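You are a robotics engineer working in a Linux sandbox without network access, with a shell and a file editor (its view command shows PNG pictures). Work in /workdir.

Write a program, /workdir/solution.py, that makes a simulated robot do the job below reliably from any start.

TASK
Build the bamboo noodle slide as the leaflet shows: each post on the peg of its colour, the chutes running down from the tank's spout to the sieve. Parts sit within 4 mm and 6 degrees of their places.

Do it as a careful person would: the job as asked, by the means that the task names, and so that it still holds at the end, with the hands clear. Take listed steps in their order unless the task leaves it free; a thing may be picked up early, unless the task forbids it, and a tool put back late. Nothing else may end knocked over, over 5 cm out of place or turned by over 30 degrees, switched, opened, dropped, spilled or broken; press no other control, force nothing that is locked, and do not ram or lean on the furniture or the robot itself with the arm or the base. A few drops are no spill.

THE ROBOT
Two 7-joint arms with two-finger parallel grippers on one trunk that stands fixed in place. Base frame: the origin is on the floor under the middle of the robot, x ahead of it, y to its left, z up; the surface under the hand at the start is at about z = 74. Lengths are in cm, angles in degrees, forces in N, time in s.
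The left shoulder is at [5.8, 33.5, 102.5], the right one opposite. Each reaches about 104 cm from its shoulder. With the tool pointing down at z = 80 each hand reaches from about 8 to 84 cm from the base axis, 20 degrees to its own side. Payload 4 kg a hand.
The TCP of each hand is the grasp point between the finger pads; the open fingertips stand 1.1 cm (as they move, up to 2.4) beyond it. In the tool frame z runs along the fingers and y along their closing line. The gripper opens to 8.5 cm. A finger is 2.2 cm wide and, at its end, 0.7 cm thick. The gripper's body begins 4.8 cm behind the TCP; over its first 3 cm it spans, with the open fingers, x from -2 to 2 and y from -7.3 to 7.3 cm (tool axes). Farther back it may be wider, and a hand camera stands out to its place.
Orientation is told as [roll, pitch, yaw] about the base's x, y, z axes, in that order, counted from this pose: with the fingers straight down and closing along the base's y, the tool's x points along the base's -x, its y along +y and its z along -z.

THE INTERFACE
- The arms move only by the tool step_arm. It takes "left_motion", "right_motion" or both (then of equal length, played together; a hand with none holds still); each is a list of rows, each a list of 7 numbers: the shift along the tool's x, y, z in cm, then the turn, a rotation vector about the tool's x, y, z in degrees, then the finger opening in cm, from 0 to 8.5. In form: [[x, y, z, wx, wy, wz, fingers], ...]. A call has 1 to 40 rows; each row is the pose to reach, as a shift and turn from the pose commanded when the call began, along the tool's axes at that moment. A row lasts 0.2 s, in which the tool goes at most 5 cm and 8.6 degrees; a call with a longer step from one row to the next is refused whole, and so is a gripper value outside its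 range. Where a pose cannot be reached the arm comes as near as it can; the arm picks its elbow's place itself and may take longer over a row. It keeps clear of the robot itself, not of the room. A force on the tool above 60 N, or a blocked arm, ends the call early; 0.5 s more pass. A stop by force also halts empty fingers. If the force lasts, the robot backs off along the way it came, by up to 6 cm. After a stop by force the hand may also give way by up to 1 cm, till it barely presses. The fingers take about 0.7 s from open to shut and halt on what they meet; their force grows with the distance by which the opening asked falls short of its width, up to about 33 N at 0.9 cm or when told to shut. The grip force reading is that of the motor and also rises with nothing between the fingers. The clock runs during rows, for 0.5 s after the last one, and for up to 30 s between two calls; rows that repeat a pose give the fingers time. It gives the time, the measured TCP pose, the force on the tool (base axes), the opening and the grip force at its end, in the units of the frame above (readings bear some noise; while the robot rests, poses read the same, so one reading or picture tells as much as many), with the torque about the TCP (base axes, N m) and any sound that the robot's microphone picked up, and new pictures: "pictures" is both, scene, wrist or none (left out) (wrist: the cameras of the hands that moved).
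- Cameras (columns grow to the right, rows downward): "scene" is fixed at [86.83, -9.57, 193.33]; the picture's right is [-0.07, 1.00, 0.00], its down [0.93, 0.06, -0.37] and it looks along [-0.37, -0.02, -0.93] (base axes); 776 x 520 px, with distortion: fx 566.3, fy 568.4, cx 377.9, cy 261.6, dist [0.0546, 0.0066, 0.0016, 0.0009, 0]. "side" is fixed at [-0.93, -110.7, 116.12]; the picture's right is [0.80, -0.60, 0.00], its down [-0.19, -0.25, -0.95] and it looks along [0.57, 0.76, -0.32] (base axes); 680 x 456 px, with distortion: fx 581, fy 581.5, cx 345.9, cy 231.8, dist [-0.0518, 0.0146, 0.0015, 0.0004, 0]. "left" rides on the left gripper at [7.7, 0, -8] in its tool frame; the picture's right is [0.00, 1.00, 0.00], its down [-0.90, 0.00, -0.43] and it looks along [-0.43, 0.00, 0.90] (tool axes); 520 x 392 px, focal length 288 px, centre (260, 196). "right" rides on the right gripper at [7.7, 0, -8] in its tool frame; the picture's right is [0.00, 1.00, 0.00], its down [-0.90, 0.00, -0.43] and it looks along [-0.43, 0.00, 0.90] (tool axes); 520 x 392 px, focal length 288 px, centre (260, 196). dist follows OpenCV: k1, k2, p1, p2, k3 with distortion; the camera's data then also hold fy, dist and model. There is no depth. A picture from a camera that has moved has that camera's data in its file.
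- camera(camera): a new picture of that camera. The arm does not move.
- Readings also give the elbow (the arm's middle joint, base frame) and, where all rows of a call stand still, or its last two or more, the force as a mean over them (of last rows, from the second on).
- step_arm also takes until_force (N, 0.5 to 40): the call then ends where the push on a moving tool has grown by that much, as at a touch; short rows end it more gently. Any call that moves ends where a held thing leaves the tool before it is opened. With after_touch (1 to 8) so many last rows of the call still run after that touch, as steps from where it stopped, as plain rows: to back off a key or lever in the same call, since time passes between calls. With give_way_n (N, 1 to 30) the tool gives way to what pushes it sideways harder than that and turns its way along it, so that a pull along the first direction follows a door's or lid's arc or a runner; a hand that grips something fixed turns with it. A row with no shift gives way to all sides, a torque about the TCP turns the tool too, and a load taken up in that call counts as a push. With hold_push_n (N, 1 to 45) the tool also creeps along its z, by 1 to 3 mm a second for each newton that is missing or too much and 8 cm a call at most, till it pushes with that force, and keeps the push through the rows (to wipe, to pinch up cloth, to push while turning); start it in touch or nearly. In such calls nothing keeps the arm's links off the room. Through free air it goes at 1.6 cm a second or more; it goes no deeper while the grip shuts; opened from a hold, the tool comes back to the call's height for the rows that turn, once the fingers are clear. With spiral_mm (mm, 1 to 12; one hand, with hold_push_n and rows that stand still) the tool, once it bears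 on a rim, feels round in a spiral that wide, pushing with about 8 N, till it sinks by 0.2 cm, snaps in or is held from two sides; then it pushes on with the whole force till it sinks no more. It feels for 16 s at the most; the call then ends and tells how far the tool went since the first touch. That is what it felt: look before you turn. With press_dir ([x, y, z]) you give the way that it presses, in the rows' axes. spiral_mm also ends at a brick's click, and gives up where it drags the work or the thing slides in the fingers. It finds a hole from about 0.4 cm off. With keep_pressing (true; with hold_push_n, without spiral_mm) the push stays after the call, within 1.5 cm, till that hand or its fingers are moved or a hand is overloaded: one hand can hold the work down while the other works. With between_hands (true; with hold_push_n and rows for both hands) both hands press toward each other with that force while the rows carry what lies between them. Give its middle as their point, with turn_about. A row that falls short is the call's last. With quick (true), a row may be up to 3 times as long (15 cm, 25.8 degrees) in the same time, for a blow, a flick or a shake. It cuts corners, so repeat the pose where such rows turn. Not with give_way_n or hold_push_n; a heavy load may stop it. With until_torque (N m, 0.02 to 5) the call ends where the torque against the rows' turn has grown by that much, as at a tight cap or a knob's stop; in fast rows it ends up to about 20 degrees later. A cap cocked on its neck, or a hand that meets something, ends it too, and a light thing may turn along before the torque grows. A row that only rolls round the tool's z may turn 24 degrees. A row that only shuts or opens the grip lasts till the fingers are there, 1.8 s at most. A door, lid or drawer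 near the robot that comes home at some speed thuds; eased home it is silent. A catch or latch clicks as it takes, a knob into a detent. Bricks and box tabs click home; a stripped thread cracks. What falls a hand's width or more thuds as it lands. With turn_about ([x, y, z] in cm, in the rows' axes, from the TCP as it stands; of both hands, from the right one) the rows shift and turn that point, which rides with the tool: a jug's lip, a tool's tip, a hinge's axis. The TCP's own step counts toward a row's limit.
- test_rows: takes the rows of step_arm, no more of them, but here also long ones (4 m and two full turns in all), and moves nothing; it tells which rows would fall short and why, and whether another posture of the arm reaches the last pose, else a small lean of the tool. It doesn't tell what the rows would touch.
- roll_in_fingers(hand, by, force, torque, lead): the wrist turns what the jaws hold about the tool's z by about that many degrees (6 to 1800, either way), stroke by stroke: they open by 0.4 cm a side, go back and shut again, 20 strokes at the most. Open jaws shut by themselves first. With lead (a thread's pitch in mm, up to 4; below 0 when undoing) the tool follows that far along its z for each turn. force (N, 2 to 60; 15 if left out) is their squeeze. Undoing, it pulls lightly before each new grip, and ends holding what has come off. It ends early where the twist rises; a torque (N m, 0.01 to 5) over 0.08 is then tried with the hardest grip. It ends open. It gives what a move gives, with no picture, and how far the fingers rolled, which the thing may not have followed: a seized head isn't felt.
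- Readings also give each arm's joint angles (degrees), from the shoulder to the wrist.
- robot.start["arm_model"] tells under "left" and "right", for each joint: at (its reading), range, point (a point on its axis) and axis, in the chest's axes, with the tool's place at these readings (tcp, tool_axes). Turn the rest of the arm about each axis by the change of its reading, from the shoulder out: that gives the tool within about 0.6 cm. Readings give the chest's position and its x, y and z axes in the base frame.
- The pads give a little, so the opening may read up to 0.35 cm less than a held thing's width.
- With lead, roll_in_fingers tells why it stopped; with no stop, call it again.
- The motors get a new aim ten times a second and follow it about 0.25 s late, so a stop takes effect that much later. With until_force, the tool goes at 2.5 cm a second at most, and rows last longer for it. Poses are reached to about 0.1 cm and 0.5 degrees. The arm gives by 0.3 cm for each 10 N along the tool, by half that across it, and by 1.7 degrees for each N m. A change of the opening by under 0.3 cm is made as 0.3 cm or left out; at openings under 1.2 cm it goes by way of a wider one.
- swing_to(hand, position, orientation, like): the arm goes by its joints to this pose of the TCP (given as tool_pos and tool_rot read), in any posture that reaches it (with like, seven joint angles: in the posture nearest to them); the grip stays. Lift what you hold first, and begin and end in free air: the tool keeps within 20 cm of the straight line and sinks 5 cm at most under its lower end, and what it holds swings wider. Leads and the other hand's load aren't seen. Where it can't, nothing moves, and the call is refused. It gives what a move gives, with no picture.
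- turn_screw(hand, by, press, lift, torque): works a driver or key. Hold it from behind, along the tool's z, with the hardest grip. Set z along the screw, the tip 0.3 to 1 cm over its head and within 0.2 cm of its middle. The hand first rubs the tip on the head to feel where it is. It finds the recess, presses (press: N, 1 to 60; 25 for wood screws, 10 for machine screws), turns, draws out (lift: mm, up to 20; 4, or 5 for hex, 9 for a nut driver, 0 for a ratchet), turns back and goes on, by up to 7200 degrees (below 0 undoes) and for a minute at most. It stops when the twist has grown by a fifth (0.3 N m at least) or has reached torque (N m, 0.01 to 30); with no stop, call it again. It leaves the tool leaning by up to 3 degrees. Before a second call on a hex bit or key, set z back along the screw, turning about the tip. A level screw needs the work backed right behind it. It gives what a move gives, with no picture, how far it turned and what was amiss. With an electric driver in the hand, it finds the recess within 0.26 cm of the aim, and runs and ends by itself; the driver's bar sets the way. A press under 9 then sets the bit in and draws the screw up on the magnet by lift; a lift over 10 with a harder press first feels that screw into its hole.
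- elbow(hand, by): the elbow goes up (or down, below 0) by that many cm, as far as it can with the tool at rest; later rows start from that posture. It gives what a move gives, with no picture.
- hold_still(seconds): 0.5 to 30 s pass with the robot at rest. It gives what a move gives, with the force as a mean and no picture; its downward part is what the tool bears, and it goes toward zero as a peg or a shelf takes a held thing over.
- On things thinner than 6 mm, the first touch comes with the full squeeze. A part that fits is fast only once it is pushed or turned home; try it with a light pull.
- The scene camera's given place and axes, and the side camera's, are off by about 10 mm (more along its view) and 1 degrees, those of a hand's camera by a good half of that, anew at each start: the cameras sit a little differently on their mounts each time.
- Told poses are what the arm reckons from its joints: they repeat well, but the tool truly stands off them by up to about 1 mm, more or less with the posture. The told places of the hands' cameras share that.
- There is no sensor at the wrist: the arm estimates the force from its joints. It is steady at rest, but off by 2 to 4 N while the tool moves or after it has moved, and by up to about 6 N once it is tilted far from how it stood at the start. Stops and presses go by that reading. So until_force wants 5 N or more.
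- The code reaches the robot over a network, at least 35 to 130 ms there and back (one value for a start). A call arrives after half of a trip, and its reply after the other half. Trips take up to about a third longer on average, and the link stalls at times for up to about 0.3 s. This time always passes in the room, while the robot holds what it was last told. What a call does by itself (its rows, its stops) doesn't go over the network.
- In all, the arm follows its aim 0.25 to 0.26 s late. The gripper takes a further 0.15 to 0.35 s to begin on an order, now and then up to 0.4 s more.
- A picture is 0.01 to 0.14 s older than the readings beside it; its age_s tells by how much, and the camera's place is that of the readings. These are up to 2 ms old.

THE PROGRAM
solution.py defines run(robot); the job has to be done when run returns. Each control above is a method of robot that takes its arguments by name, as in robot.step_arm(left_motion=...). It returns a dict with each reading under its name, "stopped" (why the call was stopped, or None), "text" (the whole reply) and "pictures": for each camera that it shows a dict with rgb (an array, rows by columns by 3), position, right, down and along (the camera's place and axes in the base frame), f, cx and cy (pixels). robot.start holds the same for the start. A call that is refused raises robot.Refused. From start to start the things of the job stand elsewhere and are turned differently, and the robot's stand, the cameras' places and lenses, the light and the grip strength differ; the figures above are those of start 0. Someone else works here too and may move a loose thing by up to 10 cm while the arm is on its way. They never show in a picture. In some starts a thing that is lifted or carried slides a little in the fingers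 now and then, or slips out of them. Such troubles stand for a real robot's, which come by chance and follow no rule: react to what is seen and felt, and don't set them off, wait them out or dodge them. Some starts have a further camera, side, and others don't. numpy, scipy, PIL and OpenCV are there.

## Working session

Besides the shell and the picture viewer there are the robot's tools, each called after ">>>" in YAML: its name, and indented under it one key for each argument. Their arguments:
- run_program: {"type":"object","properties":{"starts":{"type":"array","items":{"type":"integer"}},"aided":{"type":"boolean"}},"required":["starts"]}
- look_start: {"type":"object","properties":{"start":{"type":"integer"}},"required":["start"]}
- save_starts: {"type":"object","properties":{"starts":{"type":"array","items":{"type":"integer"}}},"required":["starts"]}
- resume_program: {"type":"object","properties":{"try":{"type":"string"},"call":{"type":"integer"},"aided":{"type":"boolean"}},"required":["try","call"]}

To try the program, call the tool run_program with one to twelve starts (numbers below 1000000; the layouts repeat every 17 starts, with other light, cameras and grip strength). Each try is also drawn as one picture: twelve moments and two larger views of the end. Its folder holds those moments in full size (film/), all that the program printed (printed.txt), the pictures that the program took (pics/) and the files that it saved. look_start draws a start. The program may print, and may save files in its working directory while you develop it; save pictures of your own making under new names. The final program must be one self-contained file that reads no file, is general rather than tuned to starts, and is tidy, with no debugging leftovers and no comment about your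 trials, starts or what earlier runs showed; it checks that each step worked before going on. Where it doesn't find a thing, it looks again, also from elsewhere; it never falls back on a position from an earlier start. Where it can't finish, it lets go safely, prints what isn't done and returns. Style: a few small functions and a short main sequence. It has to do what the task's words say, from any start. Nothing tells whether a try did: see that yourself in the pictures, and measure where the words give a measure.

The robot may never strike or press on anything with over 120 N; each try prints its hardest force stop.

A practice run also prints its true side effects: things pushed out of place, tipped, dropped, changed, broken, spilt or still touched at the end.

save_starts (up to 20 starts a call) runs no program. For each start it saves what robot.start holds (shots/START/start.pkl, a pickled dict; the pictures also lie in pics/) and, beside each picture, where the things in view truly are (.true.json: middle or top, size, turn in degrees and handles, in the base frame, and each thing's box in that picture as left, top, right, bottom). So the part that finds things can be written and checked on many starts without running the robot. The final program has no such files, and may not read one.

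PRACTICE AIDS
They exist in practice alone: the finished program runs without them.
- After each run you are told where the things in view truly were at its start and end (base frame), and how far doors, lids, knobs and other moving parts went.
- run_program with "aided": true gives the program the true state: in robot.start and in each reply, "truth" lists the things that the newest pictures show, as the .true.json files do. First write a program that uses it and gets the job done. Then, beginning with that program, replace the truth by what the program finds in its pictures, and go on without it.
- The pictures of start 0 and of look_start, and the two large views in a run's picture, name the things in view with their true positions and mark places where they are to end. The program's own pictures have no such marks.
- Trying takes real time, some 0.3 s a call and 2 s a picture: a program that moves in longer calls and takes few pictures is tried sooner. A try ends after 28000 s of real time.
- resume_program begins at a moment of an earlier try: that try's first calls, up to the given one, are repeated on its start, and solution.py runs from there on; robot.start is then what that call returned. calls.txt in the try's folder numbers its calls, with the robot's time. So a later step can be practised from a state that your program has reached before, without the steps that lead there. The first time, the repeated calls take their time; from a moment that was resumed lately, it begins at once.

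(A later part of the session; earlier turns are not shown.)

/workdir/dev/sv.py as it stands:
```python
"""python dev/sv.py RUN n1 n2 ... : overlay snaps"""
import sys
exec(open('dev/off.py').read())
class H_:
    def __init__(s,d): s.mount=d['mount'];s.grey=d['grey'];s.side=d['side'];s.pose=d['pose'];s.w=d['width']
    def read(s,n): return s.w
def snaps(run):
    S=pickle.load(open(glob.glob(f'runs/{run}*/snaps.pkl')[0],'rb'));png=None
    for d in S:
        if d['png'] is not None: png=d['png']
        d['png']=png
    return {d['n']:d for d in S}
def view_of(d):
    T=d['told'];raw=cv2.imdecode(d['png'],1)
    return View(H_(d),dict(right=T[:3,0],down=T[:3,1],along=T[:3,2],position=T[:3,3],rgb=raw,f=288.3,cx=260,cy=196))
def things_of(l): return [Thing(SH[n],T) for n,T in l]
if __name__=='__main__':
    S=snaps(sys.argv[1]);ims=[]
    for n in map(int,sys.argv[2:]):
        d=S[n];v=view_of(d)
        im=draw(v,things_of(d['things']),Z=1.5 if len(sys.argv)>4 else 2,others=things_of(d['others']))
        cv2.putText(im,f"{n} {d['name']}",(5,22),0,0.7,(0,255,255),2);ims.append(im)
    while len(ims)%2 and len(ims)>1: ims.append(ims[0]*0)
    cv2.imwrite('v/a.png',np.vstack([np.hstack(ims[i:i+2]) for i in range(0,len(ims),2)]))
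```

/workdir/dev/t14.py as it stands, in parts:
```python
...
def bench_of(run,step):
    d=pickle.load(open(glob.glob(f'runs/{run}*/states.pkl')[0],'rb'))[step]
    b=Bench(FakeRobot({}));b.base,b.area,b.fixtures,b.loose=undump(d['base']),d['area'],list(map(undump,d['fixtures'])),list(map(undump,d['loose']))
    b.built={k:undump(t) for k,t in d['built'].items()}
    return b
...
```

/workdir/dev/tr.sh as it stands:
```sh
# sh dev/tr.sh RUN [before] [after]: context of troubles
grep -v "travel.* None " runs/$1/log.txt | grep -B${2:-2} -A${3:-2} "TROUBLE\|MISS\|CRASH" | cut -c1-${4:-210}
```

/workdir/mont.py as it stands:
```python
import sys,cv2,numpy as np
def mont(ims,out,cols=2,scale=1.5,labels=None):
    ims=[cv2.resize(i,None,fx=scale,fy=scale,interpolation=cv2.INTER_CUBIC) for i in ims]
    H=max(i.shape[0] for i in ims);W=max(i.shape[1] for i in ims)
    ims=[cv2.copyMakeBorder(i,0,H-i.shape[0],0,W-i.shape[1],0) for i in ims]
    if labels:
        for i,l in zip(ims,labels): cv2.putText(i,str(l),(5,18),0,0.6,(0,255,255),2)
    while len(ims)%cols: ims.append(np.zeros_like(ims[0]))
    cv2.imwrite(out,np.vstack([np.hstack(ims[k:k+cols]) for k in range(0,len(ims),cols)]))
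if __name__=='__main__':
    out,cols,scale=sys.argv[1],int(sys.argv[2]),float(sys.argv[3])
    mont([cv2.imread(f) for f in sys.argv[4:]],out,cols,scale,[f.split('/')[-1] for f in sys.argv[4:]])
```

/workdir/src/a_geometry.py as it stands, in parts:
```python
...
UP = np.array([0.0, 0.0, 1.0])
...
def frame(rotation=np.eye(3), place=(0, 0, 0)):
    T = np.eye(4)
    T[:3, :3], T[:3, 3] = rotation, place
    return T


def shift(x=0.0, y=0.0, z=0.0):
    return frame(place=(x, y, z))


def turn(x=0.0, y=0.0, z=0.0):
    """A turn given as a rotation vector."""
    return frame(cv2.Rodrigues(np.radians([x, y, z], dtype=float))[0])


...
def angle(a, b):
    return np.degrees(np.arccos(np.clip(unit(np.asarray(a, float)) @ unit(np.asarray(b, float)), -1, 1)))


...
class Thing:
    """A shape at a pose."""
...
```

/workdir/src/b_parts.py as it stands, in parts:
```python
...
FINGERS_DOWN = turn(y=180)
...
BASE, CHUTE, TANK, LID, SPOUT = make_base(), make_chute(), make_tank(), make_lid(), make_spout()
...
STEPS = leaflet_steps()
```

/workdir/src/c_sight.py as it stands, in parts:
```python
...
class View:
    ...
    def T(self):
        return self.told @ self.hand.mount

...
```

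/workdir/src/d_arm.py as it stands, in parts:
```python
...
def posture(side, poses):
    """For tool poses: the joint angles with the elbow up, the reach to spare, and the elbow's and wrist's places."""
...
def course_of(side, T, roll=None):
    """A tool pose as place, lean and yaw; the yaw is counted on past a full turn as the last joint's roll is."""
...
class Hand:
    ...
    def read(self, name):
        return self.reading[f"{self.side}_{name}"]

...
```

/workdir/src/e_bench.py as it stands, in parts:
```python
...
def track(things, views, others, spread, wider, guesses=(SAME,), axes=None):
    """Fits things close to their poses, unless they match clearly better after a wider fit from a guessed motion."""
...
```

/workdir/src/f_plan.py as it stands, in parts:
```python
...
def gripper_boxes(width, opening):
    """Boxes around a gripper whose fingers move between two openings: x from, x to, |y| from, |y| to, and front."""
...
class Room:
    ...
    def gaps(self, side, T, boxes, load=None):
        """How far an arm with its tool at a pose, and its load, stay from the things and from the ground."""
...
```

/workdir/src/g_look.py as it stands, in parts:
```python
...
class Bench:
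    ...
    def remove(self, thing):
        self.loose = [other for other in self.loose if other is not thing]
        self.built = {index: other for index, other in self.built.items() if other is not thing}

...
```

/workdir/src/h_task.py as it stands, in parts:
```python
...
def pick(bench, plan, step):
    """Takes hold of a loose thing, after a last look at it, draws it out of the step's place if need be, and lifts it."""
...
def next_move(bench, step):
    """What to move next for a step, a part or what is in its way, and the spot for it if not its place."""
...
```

```bash
cd /workdir; grep -n "STEP 17" -A14 runs/021_start2/log.txt | cut -c1-250; echo; sh dev/tr.sh 021_start12 8 8 230; cat dev/t14.py
```

```text
274:[289 672s] STEP 17
275-[289 672s] plan 17 left 7.3 spout [50.01 12.37 75.37] yaw -162.8 tilt 90.0 [ 50.56  12.53  77.48  -4.49  14.48 197.23] [ 39.06  21.    77.48   0.    15.   180.  ] True
276-[290 679s] travel left [51.68 12.88 81.82] None [ 0.02 -0.12 -0.02 -0.2  -0.   -0.41] [ 27.9  48.4  17.7  79.9 -22.7  68.2 -20.7]
277-[291 679s] measure #91 0.64 [-0.06 -0.04 -0.    0.   -0.    0.03] spout [49.96 12.32 75.37] yaw -162.7 tilt 90.0 true [50.1, 12.3, 75.4] 107.0 18
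278-[293 683s] grasp None 5.2 5.2 40.8 [-0.03 -0.01 -0.08 -0.29 -0.03  0.15]
279-[294 685s] TROUBLE 17 there is no clear way
280-[294 685s] TROUBLE 17 there is no clear way
281-[294 685s] TROUBLE 17 there is no clear way
282-[294 685s] TROUBLE 17 there is no clear way
283-[294 685s] TROUBLE 17 there is no clear way
284-[294 685s] TROUBLE 17 there is no clear way
285-[294 685s] TROUBLE 17 there is no clear way
286-[294 685s] TROUBLE 17 there is no clear way
287-[294 685s] TROUBLE 17 there is no clear way
288-[294 685s] TROUBLE 17 there is no clear way

[183 434s] STEP 11
[183 434s] plan 11 right 0.4 blue post [57.65 10.47 81.1 ] yaw -179.9 tilt 0.0 [ 57.52  10.34  85.29  10.62 -10.59 225.08] [ 51.1  -13.    86.09   1.61 -14.91 186.15] False
[185 439s] measure #51 0.44 [ 0.08 -0.05  0.    0.    0.    0.  ] blue post [57.73 10.41 81.1 ] yaw -179.9 tilt 0.0 true [57.8, 10.4, 81.1] -90.0 0
[187 443s] grasp None 2.31 2.38 38.6 [ 0.03 -0.01 -0.08  0.14 -0.28  0.05]
[190 448s] load #52 0.27 [-0.08 -0.15  0.14 -0.26  0.17 -0.16] 2.31 blue post [ 50.05 -10.7   85.9 ] yaw 141.0 tilt 0.5 true [50.1, -10.8, 85.7] -129.0 0
[190 448s] site #53 0.49 [-0.12 -0.02  0.   -0.   -0.    0.18] base [ 46.13 -21.85  75.71] yaw 6.3 tilt 0.0 true [46.2, -21.8, 75.7] 6.0 0
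[192 453s] touch True 0.34 [-0.1 -1.6  2.2] [ 0.01  0.02  0.34  0.11 -0.15  0.24]
[193 454s] press 0.33 [-2.8 -3.1 13.1] [ 0.03  0.07  0.33 -0.09 -0.08  0.19]
[193 454s] MISS (0, 0)
[196 458s] load #54 0.28 [ 0.01  0.05  0.14  0.22 -0.11  0.14] 2.31 blue post [ 49.9  -10.85  85.91] yaw 141.4 tilt 0.2 true [50.0, -10.9, 85.7] -129.0 0
[196 458s] site #55 0.49 [ 0.01 -0.02  0.   -0.   -0.   -0.04] base [ 46.14 -21.86  75.71] yaw 6.3 tilt 0.0 true [46.2, -21.8, 75.7] 6.0 0
[198 463s] touch True 0.18 [0.9 0.2 2.6] [ 0.05 -0.02  0.18  0.23  0.17  0.18]
[199 464s] press 0.17 [-1.1 -0.8 11.6] [0.06 0.01 0.17 0.04 0.15 0.13]
[202 468s] placed #56 11 0.57 [ 0.37  0.06 -0.05  0.06 -2.13 -0.03] [ 0.37  0.06 -0.05] blue post [ 51.32 -12.96  81.85] yaw 141.2 tilt 2.1 true [51.2, -13.0, 81.9] -129.0 0
[202 468s] STEP 12
[202 468s] plan 12 left 0.0 white post [57.63 16.68 82.8 ] yaw -180.0 tilt 0.0 [ 57.63  16.68  88.72   0.    -0.   180.02] [ 32.79 -12.43  89.52   0.     0.     6.29] False
[205 478s] measure #57 0.47 [-0.03 -0.   -0.   -0.    0.   -0.  ] white post [57.6  16.68 82.8 ] yaw -180.0 tilt 0.0 true [57.8, 16.6, 82.8] -90.0 0
--
[227 519s] plan 14 right 0.0 chute [ 57.78 -51.91  77.27] yaw -71.7 tilt 0.0 [ 58.31 -53.5   79.65  -0.    -0.   108.3 ] [ 47.27 -13.29  92.05   0.     0.   186.07] False
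[230 530s] measure #65 0.77 [ 0.   -0.02  0.    0.    0.    0.1 ] chute [ 57.78 -51.93  77.27] yaw -71.6 tilt 0.0 true [57.8, -51.9, 77.2] -72.0 0
[232 535s] grasp None 4.17 4.16 38.6 [-0.04  0.01 -0.05 -0.03  0.09 -0.19]
[235 542s] load #66 0.53 [ 0.1  -0.11 -0.06  0.16  0.22 -0.18] 4.17 chute [41.74 -6.32 93.11] yaw 6.0 tilt 0.1 true [41.7, -6.4, 93.0] 6.0 0
[235 542s] site #67 0.43 [ 0.09 -0.14 -0.    0.   -0.   -0.13] base [ 46.22 -21.91  75.71] yaw 6.1 tilt 0.0 true [46.2, -21.8, 75.7] 6.0 0
[235 542s] support #68 0.5 [-0.03 -0.05  0.    0.   -0.   -0.  ] blue post [ 40.3  -14.22  81.9 ] yaw -173.9 tilt 0.0 true [40.4, -14.2, 81.9] -83.0 0
[235 542s] support #69 0.3 [-0.01 -0.04 -0.    0.    0.   -0.  ] blue post [ 51.42 -13.07  81.85] yaw 141.0 tilt 2.1 true [51.2, -13.0, 81.9] -129.0 0
[237 547s] touch True 1.04 [-0.1 -0.1  0.4] [ 0.02 -0.03  1.04  0.05  0.08 -0.01]
[237 547s] MISS (0, 0)
[240 550s] load #70 0.53 [-0.05 -0.07 -0.05 -4.17  0.32 -0.28] 4.17 chute [41.56 -6.84 93.04] yaw 6.7 tilt 4.2 true [41.6, -6.8, 92.9] 6.0 0
[240 550s] site #71 0.47 [ 0.    0.01  0.    0.   -0.    0.02] base [ 46.23 -21.9   75.71] yaw 6.1 tilt 0.0 true [46.2, -21.8, 75.7] 6.0 0
[240 550s] support #72 0.53 [-0.01 -0.01  0.   -0.   -0.    0.  ] blue post [ 40.3  -14.22  81.9 ] yaw -173.9 tilt 0.0 true [40.4, -14.2, 81.9] -83.0 0
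[240 550s] support #73 0.38 [ 0.01 -0.02  0.   -0.   -0.    0.  ] blue post [ 51.43 -13.07  81.85] yaw 141.0 tilt 2.1 true [51.2, -13.0, 81.9] -129.0 0
[242 556s] touch True 0.55 [0.2 0.6 2. ] [ 0.04  0.03  0.55  0.   -0.05 -0.03]
[243 557s] press 0.54 [ 0.3 -0.2 10.9] [ 0.15  0.05  0.54  0.01 -0.15 -0.03]
[243 557s] MISS (0, 0)
[246 561s] load #74 0.55 [ 0.05 -0.1  -0.12 -4.25 -4.31 -0.49] 4.17 chute [41.52 -6.82 93.37] yaw 6.6 tilt 6.1 true [41.5, -6.7, 93.2] 6.0 6
[246 561s] site #75 0.4 [-0.01  0.01  0.    0.   -0.   -0.04] base [ 46.21 -21.88  75.71] yaw 6.0 tilt 0.0 true [46.2, -21.8, 75.7] 6.0 0
[246 561s] support #76 0.46 [-0.02 -0.01  0.    0.   -0.    0.  ] blue post [ 40.27 -14.22  81.9 ] yaw -174.0 tilt 0.0 true [40.4, -14.2, 81.9] -83.0 0
[246 561s] support #77 0.04 [ 0.08 -0.09  0.    0.    0.   -0.  ] blue post [ 51.51 -13.15  81.85] yaw 141.0 tilt 2.1 
[246 561s] TROUBLE 14 the blue post is not where it was
[248 569s] load #78 0.63 [ 0.01 -0.02 -0.02 -0.82 -0.1  -0.1 ] 4.17 chute [51.52 26.46 78.97] yaw 0.2 tilt 0.7 true [51.5, 26.6, 78.8] 0.0 8
[250 573s] down [ 0.02  0.05  0.37 -0.02 -0.03 -0.27]
[260 596s] search 0.55 blue post [46.33 -0.69 76.02] yaw -81.9 tilt 90.0 true [46.4, -0.8, 76.0] 43.0 90
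[260 596s] plan 11 right 10.0 blue post [46.33 -0.69 76.02] yaw -81.9 tilt 90.0 [ 44.2    1.56  77.52 -32.64 -30.98 133.51] [ 49.92 -12.45  85.   -18.27 -41.13 336.05] False
[262 610s] measure #79 0.56 [-0.03  0.05 -0.    0.    0.   -0.16] blue post [46.31 -0.62 76.02] yaw 133.4 tilt 90.0 true [46.4, -0.8, 76.0] 43.0 90
[264 614s] grasp None 2.37 2.38 39.2 [ 0.    0.01 -0.01  0.22 -0.09 -0.04]
[268 627s] load #80 0.5 [ 0.16  0.03  0.03 -0.09 -0.6   0.19] 2.37 blue post [ 51.19 -13.01  85.98] yaw -24.2 tilt 0.3 true [51.3, -13.1, 85.9] -95.0 0
[268 627s] site #81 0.5 [-0.16  0.02 -0.    0.    0.    0.27] base [ 46.09 -21.89  75.71] yaw 6.3 tilt 0.0 true [46.2, -21.8, 75.7] 6.0 0
"""offline: plan sequence for odd things"""
exec(open('dev/off.py').read())
def note(*a): pass
def undump(d): return Thing(SH[d[0]], d[1])
def bench_of(run,step):
    d=pickle.load(open(glob.glob(f'runs/{run}*/states.pkl')[0],'rb'))[step]
    b=Bench(FakeRobot({}));b.base,b.area,b.fixtures,b.loose=undump(d['base']),d['area'],list(map(undump,d['fixtures'])),list(map(undump,d['loose']))
    b.built={k:undump(t) for k,t in d['built'].items()}
    return b
def chain(b,idx,verbose=True):
    out=[]
    for n in range(5):
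        t0=time.time()
        try: plan,spot=next_move(b,STEPS[idx])
        except Trouble as e: out.append(f'FAIL {time.time()-t0:.0f}s');break
        if verbose: print(f'{time.time()-t0:.0f}s',plan.hand.side,round(plan.cost,1),desc(plan.thing),course_of(plan.hand.side,plan.pick),course_of(plan.hand.side,plan.place),plan.grip.width)
        out.append(f'{plan.thing.shape.name[:3]}{plan.hand.side[0]}{plan.cost:.0f}/{angle(plan.pick[:3,2],-UP):.0f}>{angle(plan.place[:3,2],-UP):.0f}({time.time()-t0:.0f}s)')
        if spot is None: break
        b.remove(plan.thing);b.loose.append(Thing(plan.thing.shape,plan.place@inv(plan.pick)@plan.thing.T))
    return out
if __name__=='__main__':
    print(chain(bench_of('015_start2',14),14))
```

```bash
cd /workdir; grep -h "\] load .* chute" runs/01[5-9]*/log.txt runs/02*/log.txt | sed -E 's/.*load #[0-9]+ //; s/ +/ /g' | awk '{print}' | cut -c1-150 | awk '{n=split($0,a," "); print}' | grep -v "tilt 0\.[0-9] true .* 0$" | head -50; grep -h "\] load .* chute" runs/01[5-9]*/log.txt runs/02*/log.txt | wc -l; cat dev/miss.py
```

```text
0.76 [-0.1 0.03 -0.1 2.64 -0.75 -0.06] 4.15 chute [ 51.51 -27.13 89.41] yaw -179.3 tilt 2.8 true [51.6, -27.1, 89.4] -179.0 4
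0.72 [-0.12 -0.02 -0.07 -1.23 -0.25 -0.16] 4.17 chute [ 49.87 -25.87 89.4 ] yaw 179.3 tilt 1.3 true [49.9, -25.8, 89.3] 179.0 0
0.62 [-0.16 -0.03 -0. 1.54 0.07 -0.02] 4.17 chute [ 65.22 -23.89 93.16] yaw -90.3 tilt 1.6 true [65.3, -23.8, 93.1] -90.0 1
0.59 [ 0.06 -0.01 0.16 0.99 -0.27 0.01] 2.58 chute [ 46.46 -42.91 79.2 ] yaw 179.7 tilt 79.1 true [46.4, -42.9, 79.1] 180.0 79
0.54 [-0.05 0.14 0.02 5.21 -0.01 -1.27] 0.37 chute [ 40.8 -32.54 79.08] yaw 177.5 tilt 4.8 true [40.6, -32.8, 79.1] -180.0 4
0.68 [-0.12 0.03 -0.05 0.64 -0.28 -0.01] 4.16 chute [ 43.44 -11.41 89.37] yaw 178.5 tilt 0.8 true [43.5, -11.5, 89.3] 179.0 1
0.63 [-0. 0.13 0.02 -1.07 0.08 -0.11] 4.16 chute [59.04 -9.58 92.96] yaw -91.6 tilt 1.3 true [59.1, -9.6, 93.0] -92.0 1
0.69 [ 0.01 -0.13 -0.06 -0.54 0.07 0.07] 4.16 chute [ 46.39 -28.17 85.66] yaw 91.0 tilt 0.4 true [46.5, -28.2, 85.6] 91.0 1
0.73 [ -0.24 -0.15 0.92 -5.25 -18.42 -1.06] 4.2 chute [ 45.84 -26.63 84.31] yaw 90.3 tilt 19.1 true [45.9, -27.1, 84.1] 90.0 19
0.73 [ 0.01 -0.03 -0.04 -1.33 0.1 -0.27] 4.16 chute [ 44.73 -23.74 85.48] yaw 89.9 tilt 1.5 true [44.7, -24.2, 85.5] 90.0 3
0.75 [ 0. -0.03 -0.01 -0.53 0.19 -0.17] 4.16 chute [ 44.76 -23.67 85.44] yaw 90.2 tilt 0.6 true [44.7, -24.1, 85.4] 90.0 1
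0.74 [ 0. -0.01 -0.01 -0.71 0.02 -0.24] 4.16 chute [ 44.74 -23.72 85.48] yaw 90.2 tilt 0.4 true [44.8, -24.2, 85.4] 90.0 1
0.76 [ 0.01 -0.03 -0.02 -0.14 -0.05 -0.06] 4.16 chute [ 44.77 -23.56 85.48] yaw 90.2 tilt 0.7 true [44.8, -24.0, 85.4] 90.0 1
0.75 [ 0.01 0.04 -0.02 -0.86 -0.22 -0.13] 4.16 chute [ 44.81 -23.67 85.46] yaw 90.2 tilt 1.0 true [44.9, -24.2, 85.4] 90.0 1
0.69 [-0.06 -0.09 -0.09 -1.38 -2.45 0.08] 4.16 chute [ 47.76 -26.39 89.12] yaw -179.7 tilt 2.9 true [47.8, -26.5, 89.0] -180.0 2
0.54 [ 0.1 0.08 -0.05 -0.29 -1.22 0.18] 4.16 chute [ 43.63 -27.77 85.47] yaw -179.2 tilt 1.3 true [43.6, -27.6, 85.3] -179.0 4
0.63 [ 0.06 0.05 0.03 -2.31 1.43 0.1 ] 4.16 chute [ 40.04 -10.47 93.18] yaw 1.8 tilt 2.5 true [40.0, -10.3, 93.2] 2.0 1
0.48 [-0.02 0.1 -0.04 0.51 0.34 -0.04] 4.14 chute [ 45.89 -27.55 85.33] yaw 90.6 tilt 0.7 true [45.8, -27.7, 85.3] 91.0 1
0.44 [-0.08 -0.02 -0.08 -0. 3.5 -0. ] 4.14 chute [ 45.91 -27.66 85.42] yaw 90.2 tilt 3.2 true [45.8, -27.8, 85.3] 90.0 3
0.48 [-0.02 -0.04 0.03 -2.4 0.14 0.68] 4.14 chute [ 45.89 -27.75 85.47] yaw 90.7 tilt 2.4 true [45.8, -27.8, 85.4] 90.0 0
0.61 [-0.05 -0.09 0.04 -1.65 0.57 -0.09] 4.15 chute [ 36.03 -21.62 85.38] yaw 89.8 tilt 1.4 true [36.0, -21.8, 85.4] 90.0 0
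0.63 [-0.02 0.09 -0.02 1.4 0. 0.04] 4.15 chute [ 35.99 -21.63 85.51] yaw 90.7 tilt 1.5 true [36.0, -21.7, 85.5] 91.0 2
0.56 [-0.07 -0.12 -0.02 1.22 -1.32 -0.1 ] 4.15 chute [ 48.89 -31.17 89.36] yaw -179.9 tilt 1.9 true [48.9, -31.3, 89.3] 180.0 0
0.59 [ 0.06 -0.04 -0.08 -0.51 -5.1 -0.25] 4.15 chute [ 53.29 -18.59 93.28] yaw -89.1 tilt 5.5 true [53.4, -18.8, 93.3] -89.0 6
0.59 [ 0.07 -0.09 -0.09 -0.24 -0.26 0.04] 4.14 chute [ 45.51 -22.8 89.36] yaw 178.7 tilt 0.3 true [45.4, -22.9, 89.3] 179.0 1
0.67 [-0.01 0.1 0.08 -0.83 0.45 -0.57] 4.2 chute [ 38.38 -31.75 85.5 ] yaw 90.8 tilt 1.0 true [38.3, -31.7, 85.5] 91.0 1
0.62 [ 0.13 0.02 -0.03 -1.72 -0.11 0.07] 4.15 chute [ 49.07 -31.95 89.3 ] yaw -179.9 tilt 1.6 true [48.9, -31.9, 89.2] -180.0 0
0.65 [ 0.11 0.09 -0.01 0.51 -0.19 -0.12] 4.15 chute [ 53.46 -32.62 93.17] yaw -89.9 tilt 0.8 true [53.4, -32.8, 93.1] -90.0 1
0.6 [ 0.01 -0.04 -0.1 -0.84 -1.55 0.16] 4.16 chute [ 50.31 -28.42 85.47] yaw 89.6 tilt 1.6 true [50.3, -28.4, 85.3] 90.0 0
0.52 [ 0.05 0.09 -0.12 -0.74 -1.04 0.31] 4.16 chute [ 49.15 -32.67 89.41] yaw 178.9 tilt 1.3 true [49.1, -32.6, 89.3] 179.0 0
0.51 [-0.16 -0.05 -0.06 -1.8 -0.22 0.1 ] 4.16 chute [ 53.7 -33.77 93.07] yaw -91.2 tilt 1.7 true [53.6, -33.7, 93.0] -91.0 1
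0.72 [-0.1 0.01 -0. 0.07 0.11 -0.38] 4.22 chute [ 52.65 -42.43 89.29] yaw -179.4 tilt 0.4 true [52.7, -42.5, 89.2] -179.0 1
0.45 [ 0.09 -0.05 -0.03 -0.37 -3.01 0.29] 2.59 chute [ 43.46 -59.49 79.1 ] yaw 134.7 tilt 82.0 true [43.5, -59.4, 79.0] 135.0 82
0.81 [-0.08 -0.11 0.15 -3.62 0.47 -2.17] 0.37 chute [ 47.4 -75.58 78.06] yaw 0.1 tilt 4.1 true [47.5, -75.7, 77.9] 0.0 5
0.53 [-0.09 -0.07 -0.05 0.34 2.2 -0.08] 4.14 chute [ 62.93 -21.42 93.05] yaw -88.9 tilt 2.4 true [63.0, -21.4, 93.0] -89.0 4
0.53 [ 0.04 0.01 -0.02 0.58 0.16 0.06] 4.14 chute [ 62.74 -21.2 93.11] yaw -89.4 tilt 0.9 true [62.8, -21.1, 93.1] -89.0 3
0.53 [-0.05 -0.07 -0.05 -4.17 0.32 -0.28] 4.17 chute [41.56 -6.84 93.04] yaw 6.7 tilt 4.2 true [41.6, -6.8, 92.9] 6.0 0
0.55 [ 0.05 -0.1 -0.12 -4.25 -4.31 -0.49] 4.17 chute [41.52 -6.82 93.37] yaw 6.6 tilt 6.1 true [41.5, -6.7, 93.2] 6.0 6
0.63 [ 0.01 -0.02 -0.02 -0.82 -0.1 -0.1 ] 4.17 chute [51.52 26.46 78.97] yaw 0.2 tilt 0.7 true [51.5, 26.6, 78.8] 0.0 8
0.46 [ 0.1 0. 0.02 -1.49 -0.23 0.06] 4.17 chute [41.73 -6.72 93.12] yaw 6.2 tilt 1.6 true [41.8, -6.7, 93.1] 6.0 0
0.58 [ 0.01 -0.01 -0.01 -0.74 -0.68 -0.03] 4.15 chute [ 25.98 -16.2 85.51] yaw 90.3 tilt 1.0 true [26.0, -16.3, 85.5] 90.0 1
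0.58 [ 0.04 -0.07 0.15 0.9 -0.25 -0.03] 2.58 chute [ 46.46 -40.95 79.09] yaw 180.0 tilt 79.0 true [46.4, -40.9, 79.0] 180.0 79
0.44 [-0. 0.1 0.03 4.78 -0.05 -1.34] 0.37 chute [ 46.82 -48.61 78.97] yaw 177.9 tilt 4.7 true [46.6, -48.8, 79.0] -180.0 4
0.64 [-0.11 0.1 0.03 -1.4 1.64 -0.07] 4.17 chute [ 33.24 -31.11 85.32] yaw 90.0 tilt 1.9 true [33.2, -31.2, 85.4] 90.0 0
0.54 [ 0.03 -0.01 -0.04 -0.89 -0.03 0.13] 4.17 chute [ 46.24 -27.21 89.37] yaw -179.8 tilt 0.5 true [46.2, -27.2, 89.3] -180.0 1
0.67 [-0.02 0.06 0.05 -0.98 0.52 0.24] 4.17 chute [ 27.77 -17.42 85.47] yaw 92.3 tilt 1.0 true [27.8, -17.5, 85.5] 92.0 1
0.67 [-0.03 0.05 -0.04 0.36 2.64 -0.09] 4.17 chute [ 27.88 -17.29 85.43] yaw 92.9 tilt 2.8 true [27.8, -17.4, 85.4] 93.0 3
0.57 [-0.1 0.02 -0.12 3.22 -0.79 -0.08] 4.17 chute [ 40.9 -12.62 89.25] yaw -176.8 tilt 3.5 true [40.9, -12.6, 89.1] -177.0 4
0.56 [ 0.05 0.07 -0.04 1.14 -0.79 0.16] 4.17 chute [ 44.68 -13.36 93.31] yaw -87.2 tilt 1.1 true [44.7, -13.4, 93.2] -87.0 1
0.55 [ 0.03 -0.01 -0.07 3.12 -0.45 -0.3 ] 4.11 chute [ 44.81 -13.35 93.12] yaw -86.5 tilt 3.1 true [44.8, -13.4, 93.1] -86.0 4
86
"""error of load relative to site, against truth, in the tool frame"""
import sys,re
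exec(open('dev/sv.py').read().split("if __name__")[0])
def tr(d,th):
    T=d['truth'];T=T['things'] if isinstance(T,dict) else T
    c=[t for t in T or [] if NAMES.get(t['name']) is th.shape]
    b=min(c,key=lambda t:norm(np.array(t['centre'])-th.centre),default=None)
    return None if b is None or norm(np.array(b['centre'])-th.centre)>1.5 else np.array(b['centre'])
rows=[]
for run in sys.argv[1:]:
    S=snaps(run);log=open(glob.glob(f'runs/{run}*/log.txt')[0]).read()
    for n,d in S.items():
        if d['name']!='load' or S.get(n+1,{}).get('name')!='site': continue
        th=things_of(d['things'])[0];base=things_of(S[n+1]['things'])[0];a,b=tr(d,th),tr(d,base)
        if a is None or b is None: continue
        after=log[log.index(f'load #{n} '):];m=re.search('MISS|placed',after);miss=m and m.group()=='MISS'
        P=d['pose'];ex=unit(P[:3,0]*(1,1,0));ey=np.cross(ex,UP);F=np.c_[ex,ey,UP]
        el,es=(th.centre-a)@F,(base.centre-b)@F
        rows.append((run,n,th.shape.name,d['side'],miss,el,es,angle(P[:3,2],-UP)*np.sign(P[2,0])))
        if miss: print(run[-7:],n,th.shape.name,d['side'],'lean',round(rows[-1][-1]),'load',el,'site',es[:2],'rel',(el-es)[:2])
for k in sorted({r[2].split()[-1] for r in rows}):
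    R=[r for r in rows if r[2].endswith(k)];e=np.array([r[5]-r[6]*(1,1,0) for r in R]);print(k,len(R),sum(bool(r[4]) for r in R),'mean',e.mean(0),'std',e.std(0),'load mean',np.mean([r[5] for r in R],0),np.std([r[5] for r in R],0))
```

```bash
cd /workdir; python dev/sv.py 021_start12 66 70 74 76
```

```text
(no output)
```

View /workdir/v/a.png

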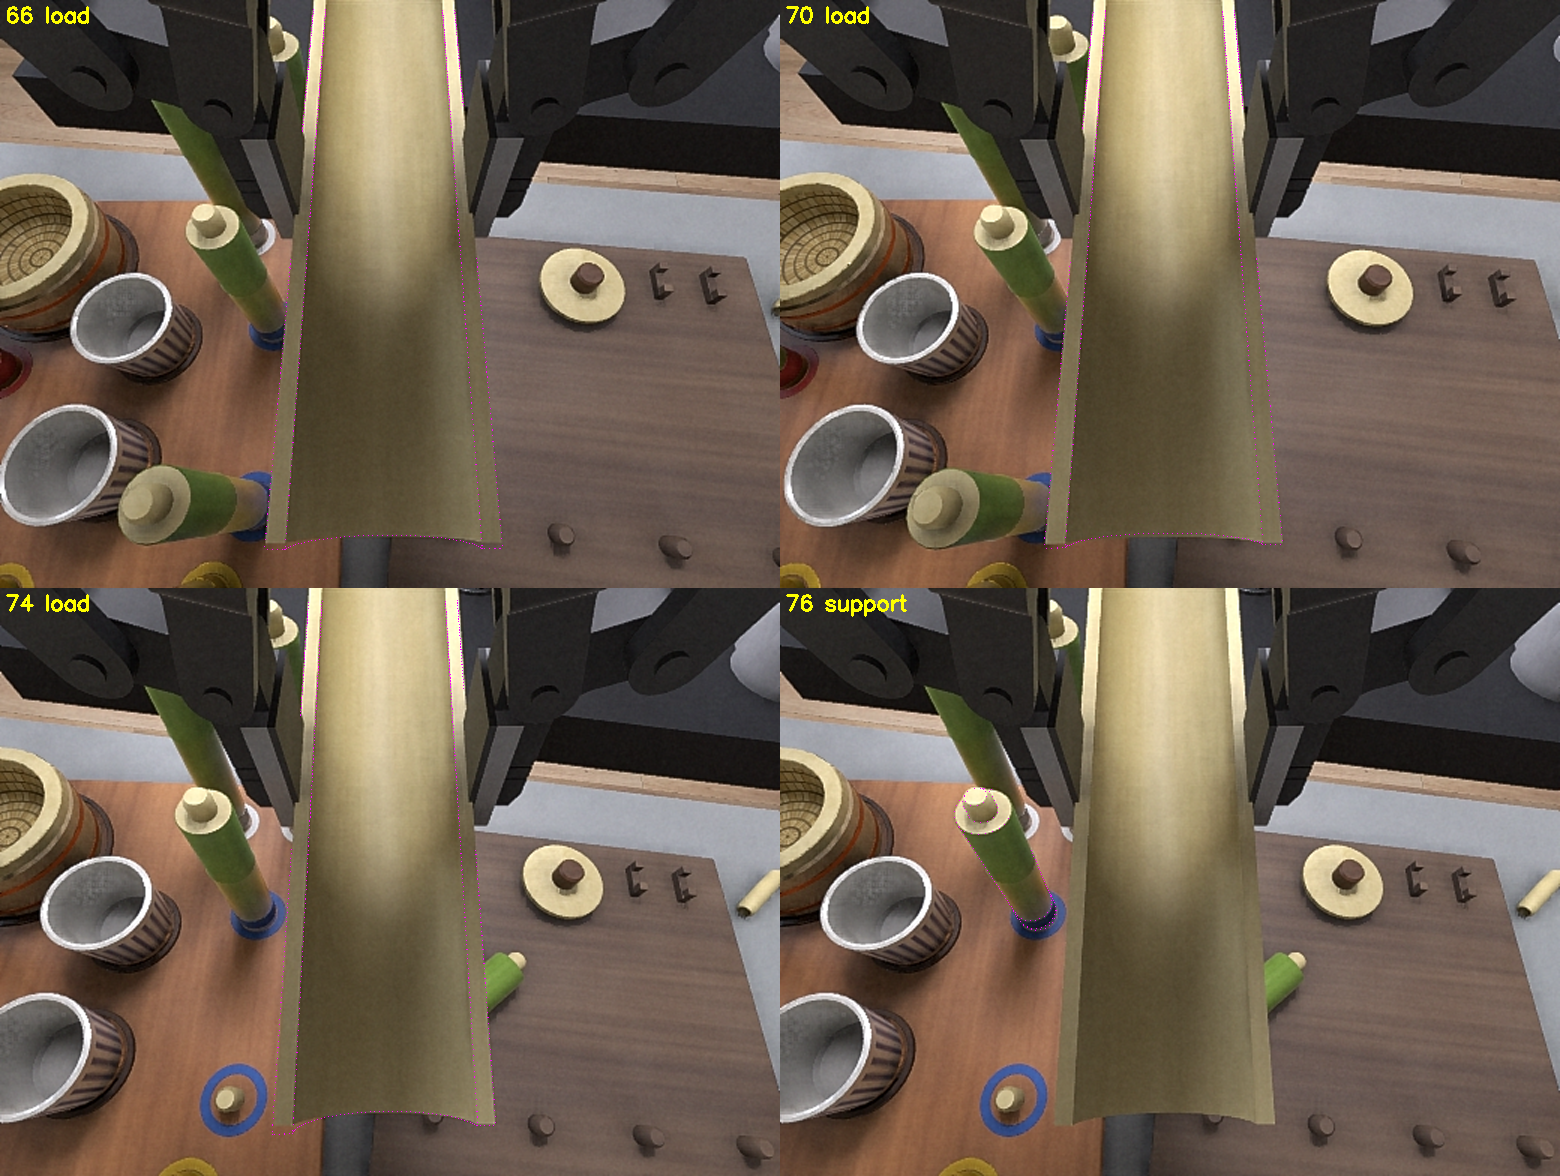

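```bash
cd /workdir; export OMP_NUM_THREADS=1 OPENBLAS_NUM_THREADS=1; cat dev/off.py; cat dev/sv.py; sed -n '293,294p' runs/021_start2/replies.txt | cut -c1-900
```

```text
import pickle,glob,sys,time,os
for f in sorted(glob.glob('src/[a-h]_*.py')): exec(compile(open(f).read(),f,'exec'))
from mont import mont
np.set_printoptions(precision=2,suppress=True,linewidth=170)
class FakeRobot:
    def __init__(s,st): s.start=st
def load(s):
    L=pickle.load(open(glob.glob(f'runs/00[78]_start{s}/exp.pkl')[0],'rb'))
    H={sd:Hand(FakeRobot(L[0][2]),sd) for sd in SIDES};V=[];truth={}
    for sd,c,o,t in L:
        H[sd].reading=o;V.append(View(H[sd],c))
    for h in H.values(): h.grey=grey_of([v.raw for v in V if v.hand is h])
    return H,V
NAMES={'noodle slide base':BASE,'bamboo chute':CHUTE,'bamboo water tank':TANK,'cane spout':SPOUT,'tank lid':LID,'striped dipping cup':CUP,**{f'{n}-banded bamboo post':POSTS[b] for n,b in(('red',RED),('yellow',YELLOW),('blue',BLUE),('white',WHITE))}}
def truth_of(s):
    import json
    T={}
    for f in glob.glob(f'shots/{s}/pics/*.true.json'):
        for t in json.load(open(f))['things']: T[(t['name'],*t['centre'])]=t
    return list(T.values())
def draw(v,things,Z=2,others=(),base=None):
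    im=cv2.resize(v.raw[:,:,::-1] if base is None else base,None,fx=Z,fy=Z,interpolation=cv2.INTER_CUBIC)
    for t in things:
        if v.faces(t):
            l=outline(v,[t],[o for o in [*things,*others] if o is not t])
            for u in v.project(l.points)[0]: cv2.circle(im,tuple(((u+.5)*Z-.5).round().astype(int)),1 if Z>1.5 else 0,(255,0,255),-1)
    return im[::-1,::-1].copy()
PAL=np.array([(255,0,255),(0,200,0),(150,230,255),(60,140,190),(0,100,255),(0,40,140),(50,60,90),(0,0,255),(0,255,255),(255,0,0),(255,255,255),(130,130,130),(0,0,0)],'u1')
def paints(v): return PAL[v.odds[:13].argmax(0)][::-1,::-1].copy()
def loadcal(s):
    H,V=load(s);bT,m=pickle.load(open(f'dev/cal{s}.pkl','rb'))
    for k in H:H[k].mount=m[k]
    return H,V,Thing(BASE,bT)
def desc(t):
    z=t.T[:3,2];return f'{t.shape.name:12s} {t.centre.round(1)} yaw {heading(t.T[:3,0]):.0f} tilt {angle(z,UP):.0f}'
SH={x.name:x for x in [BASE,LEAFLET,*KIT,*TRAYS]}
def found(s): return [Thing(SH[n],T) for n,T in pickle.load(open(f'dev/found{s}.pkl','rb'))]
def crop(v,th,others,size=300,R=None,show=True,paint=False):
    u,d=v.project(th.centre);r=(R or th.shape.radius*1.15)*v.focal/d;k=size/2/r
    M=np.array([[-k,0,size/2+k*u[0]],[0,-k,size/2+k*u[1]]])
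    im=cv2.warpAffine(PAL[v.odds[:13].argmax(0)] if paint else v.raw[:,:,::-1],M,(size,size),flags=cv2.INTER_NEAREST if paint else cv2.INTER_CUBIC)
    if show:
        for p in v.project(outline(v,[th],others).points)[0]: cv2.circle(im,tuple((M@np.r_[p,1]).round().astype(int)),1,(255,0,255),-1)
    return im
def bestviews(V,th,others,n):
    return sorted([v for v in V if v.faces(th) and v.inside(v.project(th.centre)[0],25)],key=lambda v:-len(outline(v,[th],others).points))[:n]
"""python dev/sv.py RUN n1 n2 ... : overlay snaps"""
import sys
exec(open('dev/off.py').read())
class H_:
    def __init__(s,d): s.mount=d['mount'];s.grey=d['grey'];s.side=d['side'];s.pose=d['pose'];s.w=d['width']
    def read(s,n): return s.w
def snaps(run):
    S=pickle.load(open(glob.glob(f'runs/{run}*/snaps.pkl')[0],'rb'));png=None
    for d in S:
        if d['png'] is not None: png=d['png']
        d['png']=png
    return {d['n']:d for d in S}
def view_of(d):
    T=d['told'];raw=cv2.imdecode(d['png'],1)
    return View(H_(d),dict(right=T[:3,0],down=T[:3,1],along=T[:3,2],position=T[:3,3],rgb=raw,f=288.3,cx=260,cy=196))
def things_of(l): return [Thing(SH[n],T) for n,T in l]
if __name__=='__main__':
    S=snaps(sys.argv[1]);ims=[]
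    for n in map(int,sys.argv[2:]):
        d=S[n];v=view_of(d)
        im=draw(v,things_of(d['things']),Z=1.5 if len(sys.argv)>4 else 2,others=things_of(d['others']))
        cv2.putText(im,f"{n} {d['name']}",(5,22),0,0.7,(0,255,255),2);ims.append(im)
    while len(ims)%2 and len(ims)>1: ims.append(ims[0]*0)
    cv2.imwrite('v/a.png',np.vstack([np.hstack(ims[i:i+2]) for i in range(0,len(ims),2)]))
293 step_arm {'left_motion': (1, [0.0, -0.0, 0.0, -0.0, -0.0, -0.0, 4.0])} time_s: 683.0 | left_tool_pos: [50.53, 12.5, 77.56] | left_tool_rot: [-0.3, -15.1, -162.8] | left_contact_force: [0.7, 0.5, 3.9] | left_mean force: [0.83, 0.23, 2.03] | left_torque: [-0.05, 0.19, 0.01] | left_gripper_width: 5.2 | left_grip_force: 40.8 | left_joint angles: [28.4, 51.3, 16.4, 83.2, -23.7, 62.1, -19.6] | left_elbow: [35.3, 17.8, 128.61] | right_tool_pos: [41.86, -62.03, 108.11] | right_tool_rot: [0.2, 0.2, -179.9] | right_contact_force: [0.7, 0.5, 1.3] | right_mean force: [0.76, 0.4, 1.35] | right_torque: [-0.16, -0.14, 0.03] | right_gripper_width: 8.53 | right_grip_force: 0.0 | right_joint angles: [-25.9, 20.6, 20.1, 75.4, -7.0, 84.8, 45.5] | right_elbow: [19.3, -40.09, 141.81] | left joints allow a turn about the tool's z of: [260.0, -180.0] | chest position: [-0.01, 0.0, 102.5] | chest axes: [[1.0
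294 step_arm {'left_motion': (5, [-1.04, -0.02, -3.86, -0.0, 0.0, 0.0, 4.0])} time_s: 684.6 | left_tool_pos: [50.51, 12.51, 81.57] | left_tool_rot: [-0.2, -15.0, -162.9] | left_contact_force: [1.1, 0.7, -1.4] | left_torque: [-0.26, 0.5, -0.12] | left_gripper_width: 5.2 | left_grip_force: 40.9 | left_joint angles: [28.7, 47.6, 17.0, 82.2, -22.3, 66.5, -21.0] | left_elbow: [33.61, 18.5, 130.69] | right_tool_pos: [41.86, -62.03, 108.1] | right_tool_rot: [0.2, 0.2, -179.9] | right_contact_force: [0.8, 0.3, 1.3] | right_torque: [-0.14, -0.11, 0.04] | right_gripper_width: 8.53 | right_grip_force: 0.1 | right_joint angles: [-25.9, 20.6, 20.1, 75.4, -7.0, 84.8, 45.5] | right_elbow: [19.3, -40.09, 141.81] | left joints allow a turn about the tool's z of: [260.0, -180.0] | chest position: [-0.01, 0.0, 102.5] | chest axes: [[1.0, 0.0, 0.0], [0.0, 1.0, 0.0], [0.0, 0.0, 1.0]]
```

```bash
cd /workdir; export OMP_NUM_THREADS=1 OPENBLAS_NUM_THREADS=1; cat > dev/t18.py <<'EOF'
exec(open('dev/t14.py').read().split("if __name__")[0])
def put(h,T,width):
    j=posture(h.side,T[None])[0][0]
    h.reading={f'{h.side}_tool_pos':T[:3,3],f'{h.side}_tool_rot':Rotation.from_matrix((T@inv(FINGERS_DOWN))[:3,:3]).as_euler('xyz',degrees=True),f'{h.side}_joint angles':j,f'{h.side}_gripper_width':width}
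if __name__=='__main__':
    b=bench_of('021_start2',17);plan,spot=next_move(b,STEPS[17]);h=plan.hand
    print(course_of(h.side,plan.pick),spot[:3,3])
    b.remove(plan.thing);h.grip=plan.grip;h.load=Thing(SPOUT,inv(plan.pick)@plan.thing.T)
    put(h,shift(z=4)@plan.pick,5.2)
    room=b.room()
    for z in np.arange(0,30,1.5): print(z,room.gaps(h.side,shift(z=z)@plan.pick,gripper_boxes(5.2,5.2),h.load),room.gaps(h.side,plan.pick@shift(z=-z),gripper_boxes(5.2,5.2),h.load))
EOF
python dev/t18.py
```

```text
[ 50.56  12.53  77.48  -4.49  14.48 197.23] [38.5  21.   75.37]
0.0 (np.float64(0.6802787286267935), np.float64(0.0)) (np.float64(0.6802787286267935), np.float64(0.0))
1.5 (np.float64(0.6839540046991774), np.float64(1.5)) (np.float64(0.8279275140156462), np.float64(1.4478200153446608))
3.0 (np.float64(0.6811893948633946), np.float64(3.0)) (np.float64(0.9631224966423968), np.float64(2.8956400306893215))
4.5 (np.float64(0.6745190108899488), np.float64(4.5)) (np.float64(1.226664151884452), np.float64(4.343460046033982))
6.0 (np.float64(0.6740226278484203), np.float64(6.0)) (np.float64(1.473261636967611), np.float64(5.791280061378643))
7.5 (np.float64(0.49972094348652973), np.float64(7.5)) (np.float64(1.4732616369676081), np.float64(7.239100076723318))
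9.0 (np.float64(0.21719342036149725), np.float64(9.0)) (np.float64(1.592516836436754), np.float64(8.686920092067979))
10.5 (np.float64(0.16479769012430112), np.float64(10.5)) (np.float64(2.106072479887774), np.float64(10.13474010741264))
12.0 (np.float64(0.12839235001143864), np.float64(12.0)) (np.float64(2.3038110269596457), np.float64(11.5825601227573))
13.5 (np.float64(0.13070257704401628), np.float64(13.5)) (np.float64(3.0), np.float64(13.030380138101961))
15.0 (np.float64(0.12767839417171317), np.float64(15.0)) (np.float64(3.0), np.float64(14.478200153446622))
16.5 (np.float64(0.127346271294007), np.float64(16.5)) (np.float64(3.0), np.float64(15.926020168791283))
18.0 (np.float64(0.1872343257171907), np.float64(18.0)) (np.float64(3.0), np.float64(17.373840184135943))
19.5 (np.float64(0.6333242934710334), np.float64(19.5)) (np.float64(3.0), np.float64(18.821660199480604))
21.0 (np.float64(1.5084803791339145), np.float64(21.0)) (np.float64(3.0), np.float64(20.269480214825265))
22.5 (np.float64(1.7328861906360888), np.float64(22.5)) (np.float64(3.0), np.float64(21.717300230169926))
24.0 (np.float64(2.127532024764187), np.float64(24.0)) (np.float64(3.0), np.float64(23.1651202455146))
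25.5 (np.float64(3.0), np.float64(25.5)) (np.float64(3.0), np.float64(24.61294026085926))
27.0 (np.float64(3.0), np.float64(27.0)) (np.float64(3.0), np.float64(26.060760276203936))
28.5 (np.float64(3.0), np.float64(28.5)) (np.float64(3.0), np.float64(27.72837949177844))
```

```bash
cd /workdir; export OMP_NUM_THREADS=1 OPENBLAS_NUM_THREADS=1; cat > dev/t19.py <<'EOF'
"""roll prior of the chute in the fingers"""
import re
exec(open('dev/sv.py').read().split("if __name__")[0])
res={}
for run in sorted(glob.glob('runs/01[5-9]*')+glob.glob('runs/02*')):
    if not os.path.exists(run+'/snaps.pkl'): continue
    S=snaps(run[5:]);log=open(run+'/log.txt').read()
    for m in re.finditer(r'load #(\d+) \S+ \[([^\]]*)\] (\S+) chute .* true \[.*\] \S+ (\d+)',log):
        if float(m[3])<4: continue
        d=S[int(m[1])];g=np.array(m[2].split(),float);v=view_of(d);P=d['pose'];new=inv(P)@d['things'][0][1]
        G=frame(turn(*g[3:])[:3,:3],g[:3]);old=Thing(CHUTE,P@inv(G)@new);oth=things_of(d['others'])
        row=[int(m[4])]
        for roll,far in ((5,4),(2.5,2.5),(1.5,2)):
            ch,match=track([old],[v],oth,(0.1,0.15,0.08,roll,1.2,0.6),(0.6,0.15,0.6,far,8,2),[P@shift(z=a)@turn(y=b)@inv(P) for a in(0,1.2) for b in(0,-18,18)],P)
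            row.append(angle((ch@old.T)[:3,2],UP))
        res[run,m[1]]=row
R=np.array(list(res.values()));print(len(R),np.sqrt(((R[:,1:]-R[:,:1])**2).mean(0)),(abs(R[:,1:]-R[:,:1])>2).sum(0))
for k,r in res.items():
    if max(r)>2.2: print(k,np.array(r))
EOF
python dev/t19.py
```

```text
80 [1.34 1.24 1.26] [7 7 7]
('runs/015_start1', '41') [4.   2.66 1.95 1.31]
('runs/017_start9', '36') [19.   18.72 18.57 18.49]
('runs/017_start9', '40') [3.   0.97 0.83 0.66]
('runs/017_start9', '77') [2.   2.75 2.68 2.6 ]
('runs/019_start10', '35') [4.   1.34 1.24 1.21]
('runs/019_start10', '63') [1.   2.2  1.54 1.48]
('runs/019_start11', '47') [3.   3.18 3.18 3.18]
('runs/019_start11', '51') [0.   2.38 2.36 2.23]
('runs/019_start13', '45') [0.   4.27 1.52 1.57]
('runs/019_start13', '71') [6.   5.51 5.51 5.48]
('runs/020_start16', '87') [4.   2.36 2.34 2.33]
('runs/020_start16', '91') [3.   0.95 0.7  0.54]
('runs/021_start12', '70') [0.   4.12 3.14 0.43]
('runs/021_start12', '74') [6.   6.03 5.44 4.76]
('runs/021_start12', '78') [8.   0.74 0.56 0.38]
('runs/021_start4', '39') [3.   2.77 2.75 2.74]
('runs/021_start4', '45') [4.   3.54 2.83 2.01]
('runs/021_start4', '71') [4.   2.51 2.2  1.42]
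```

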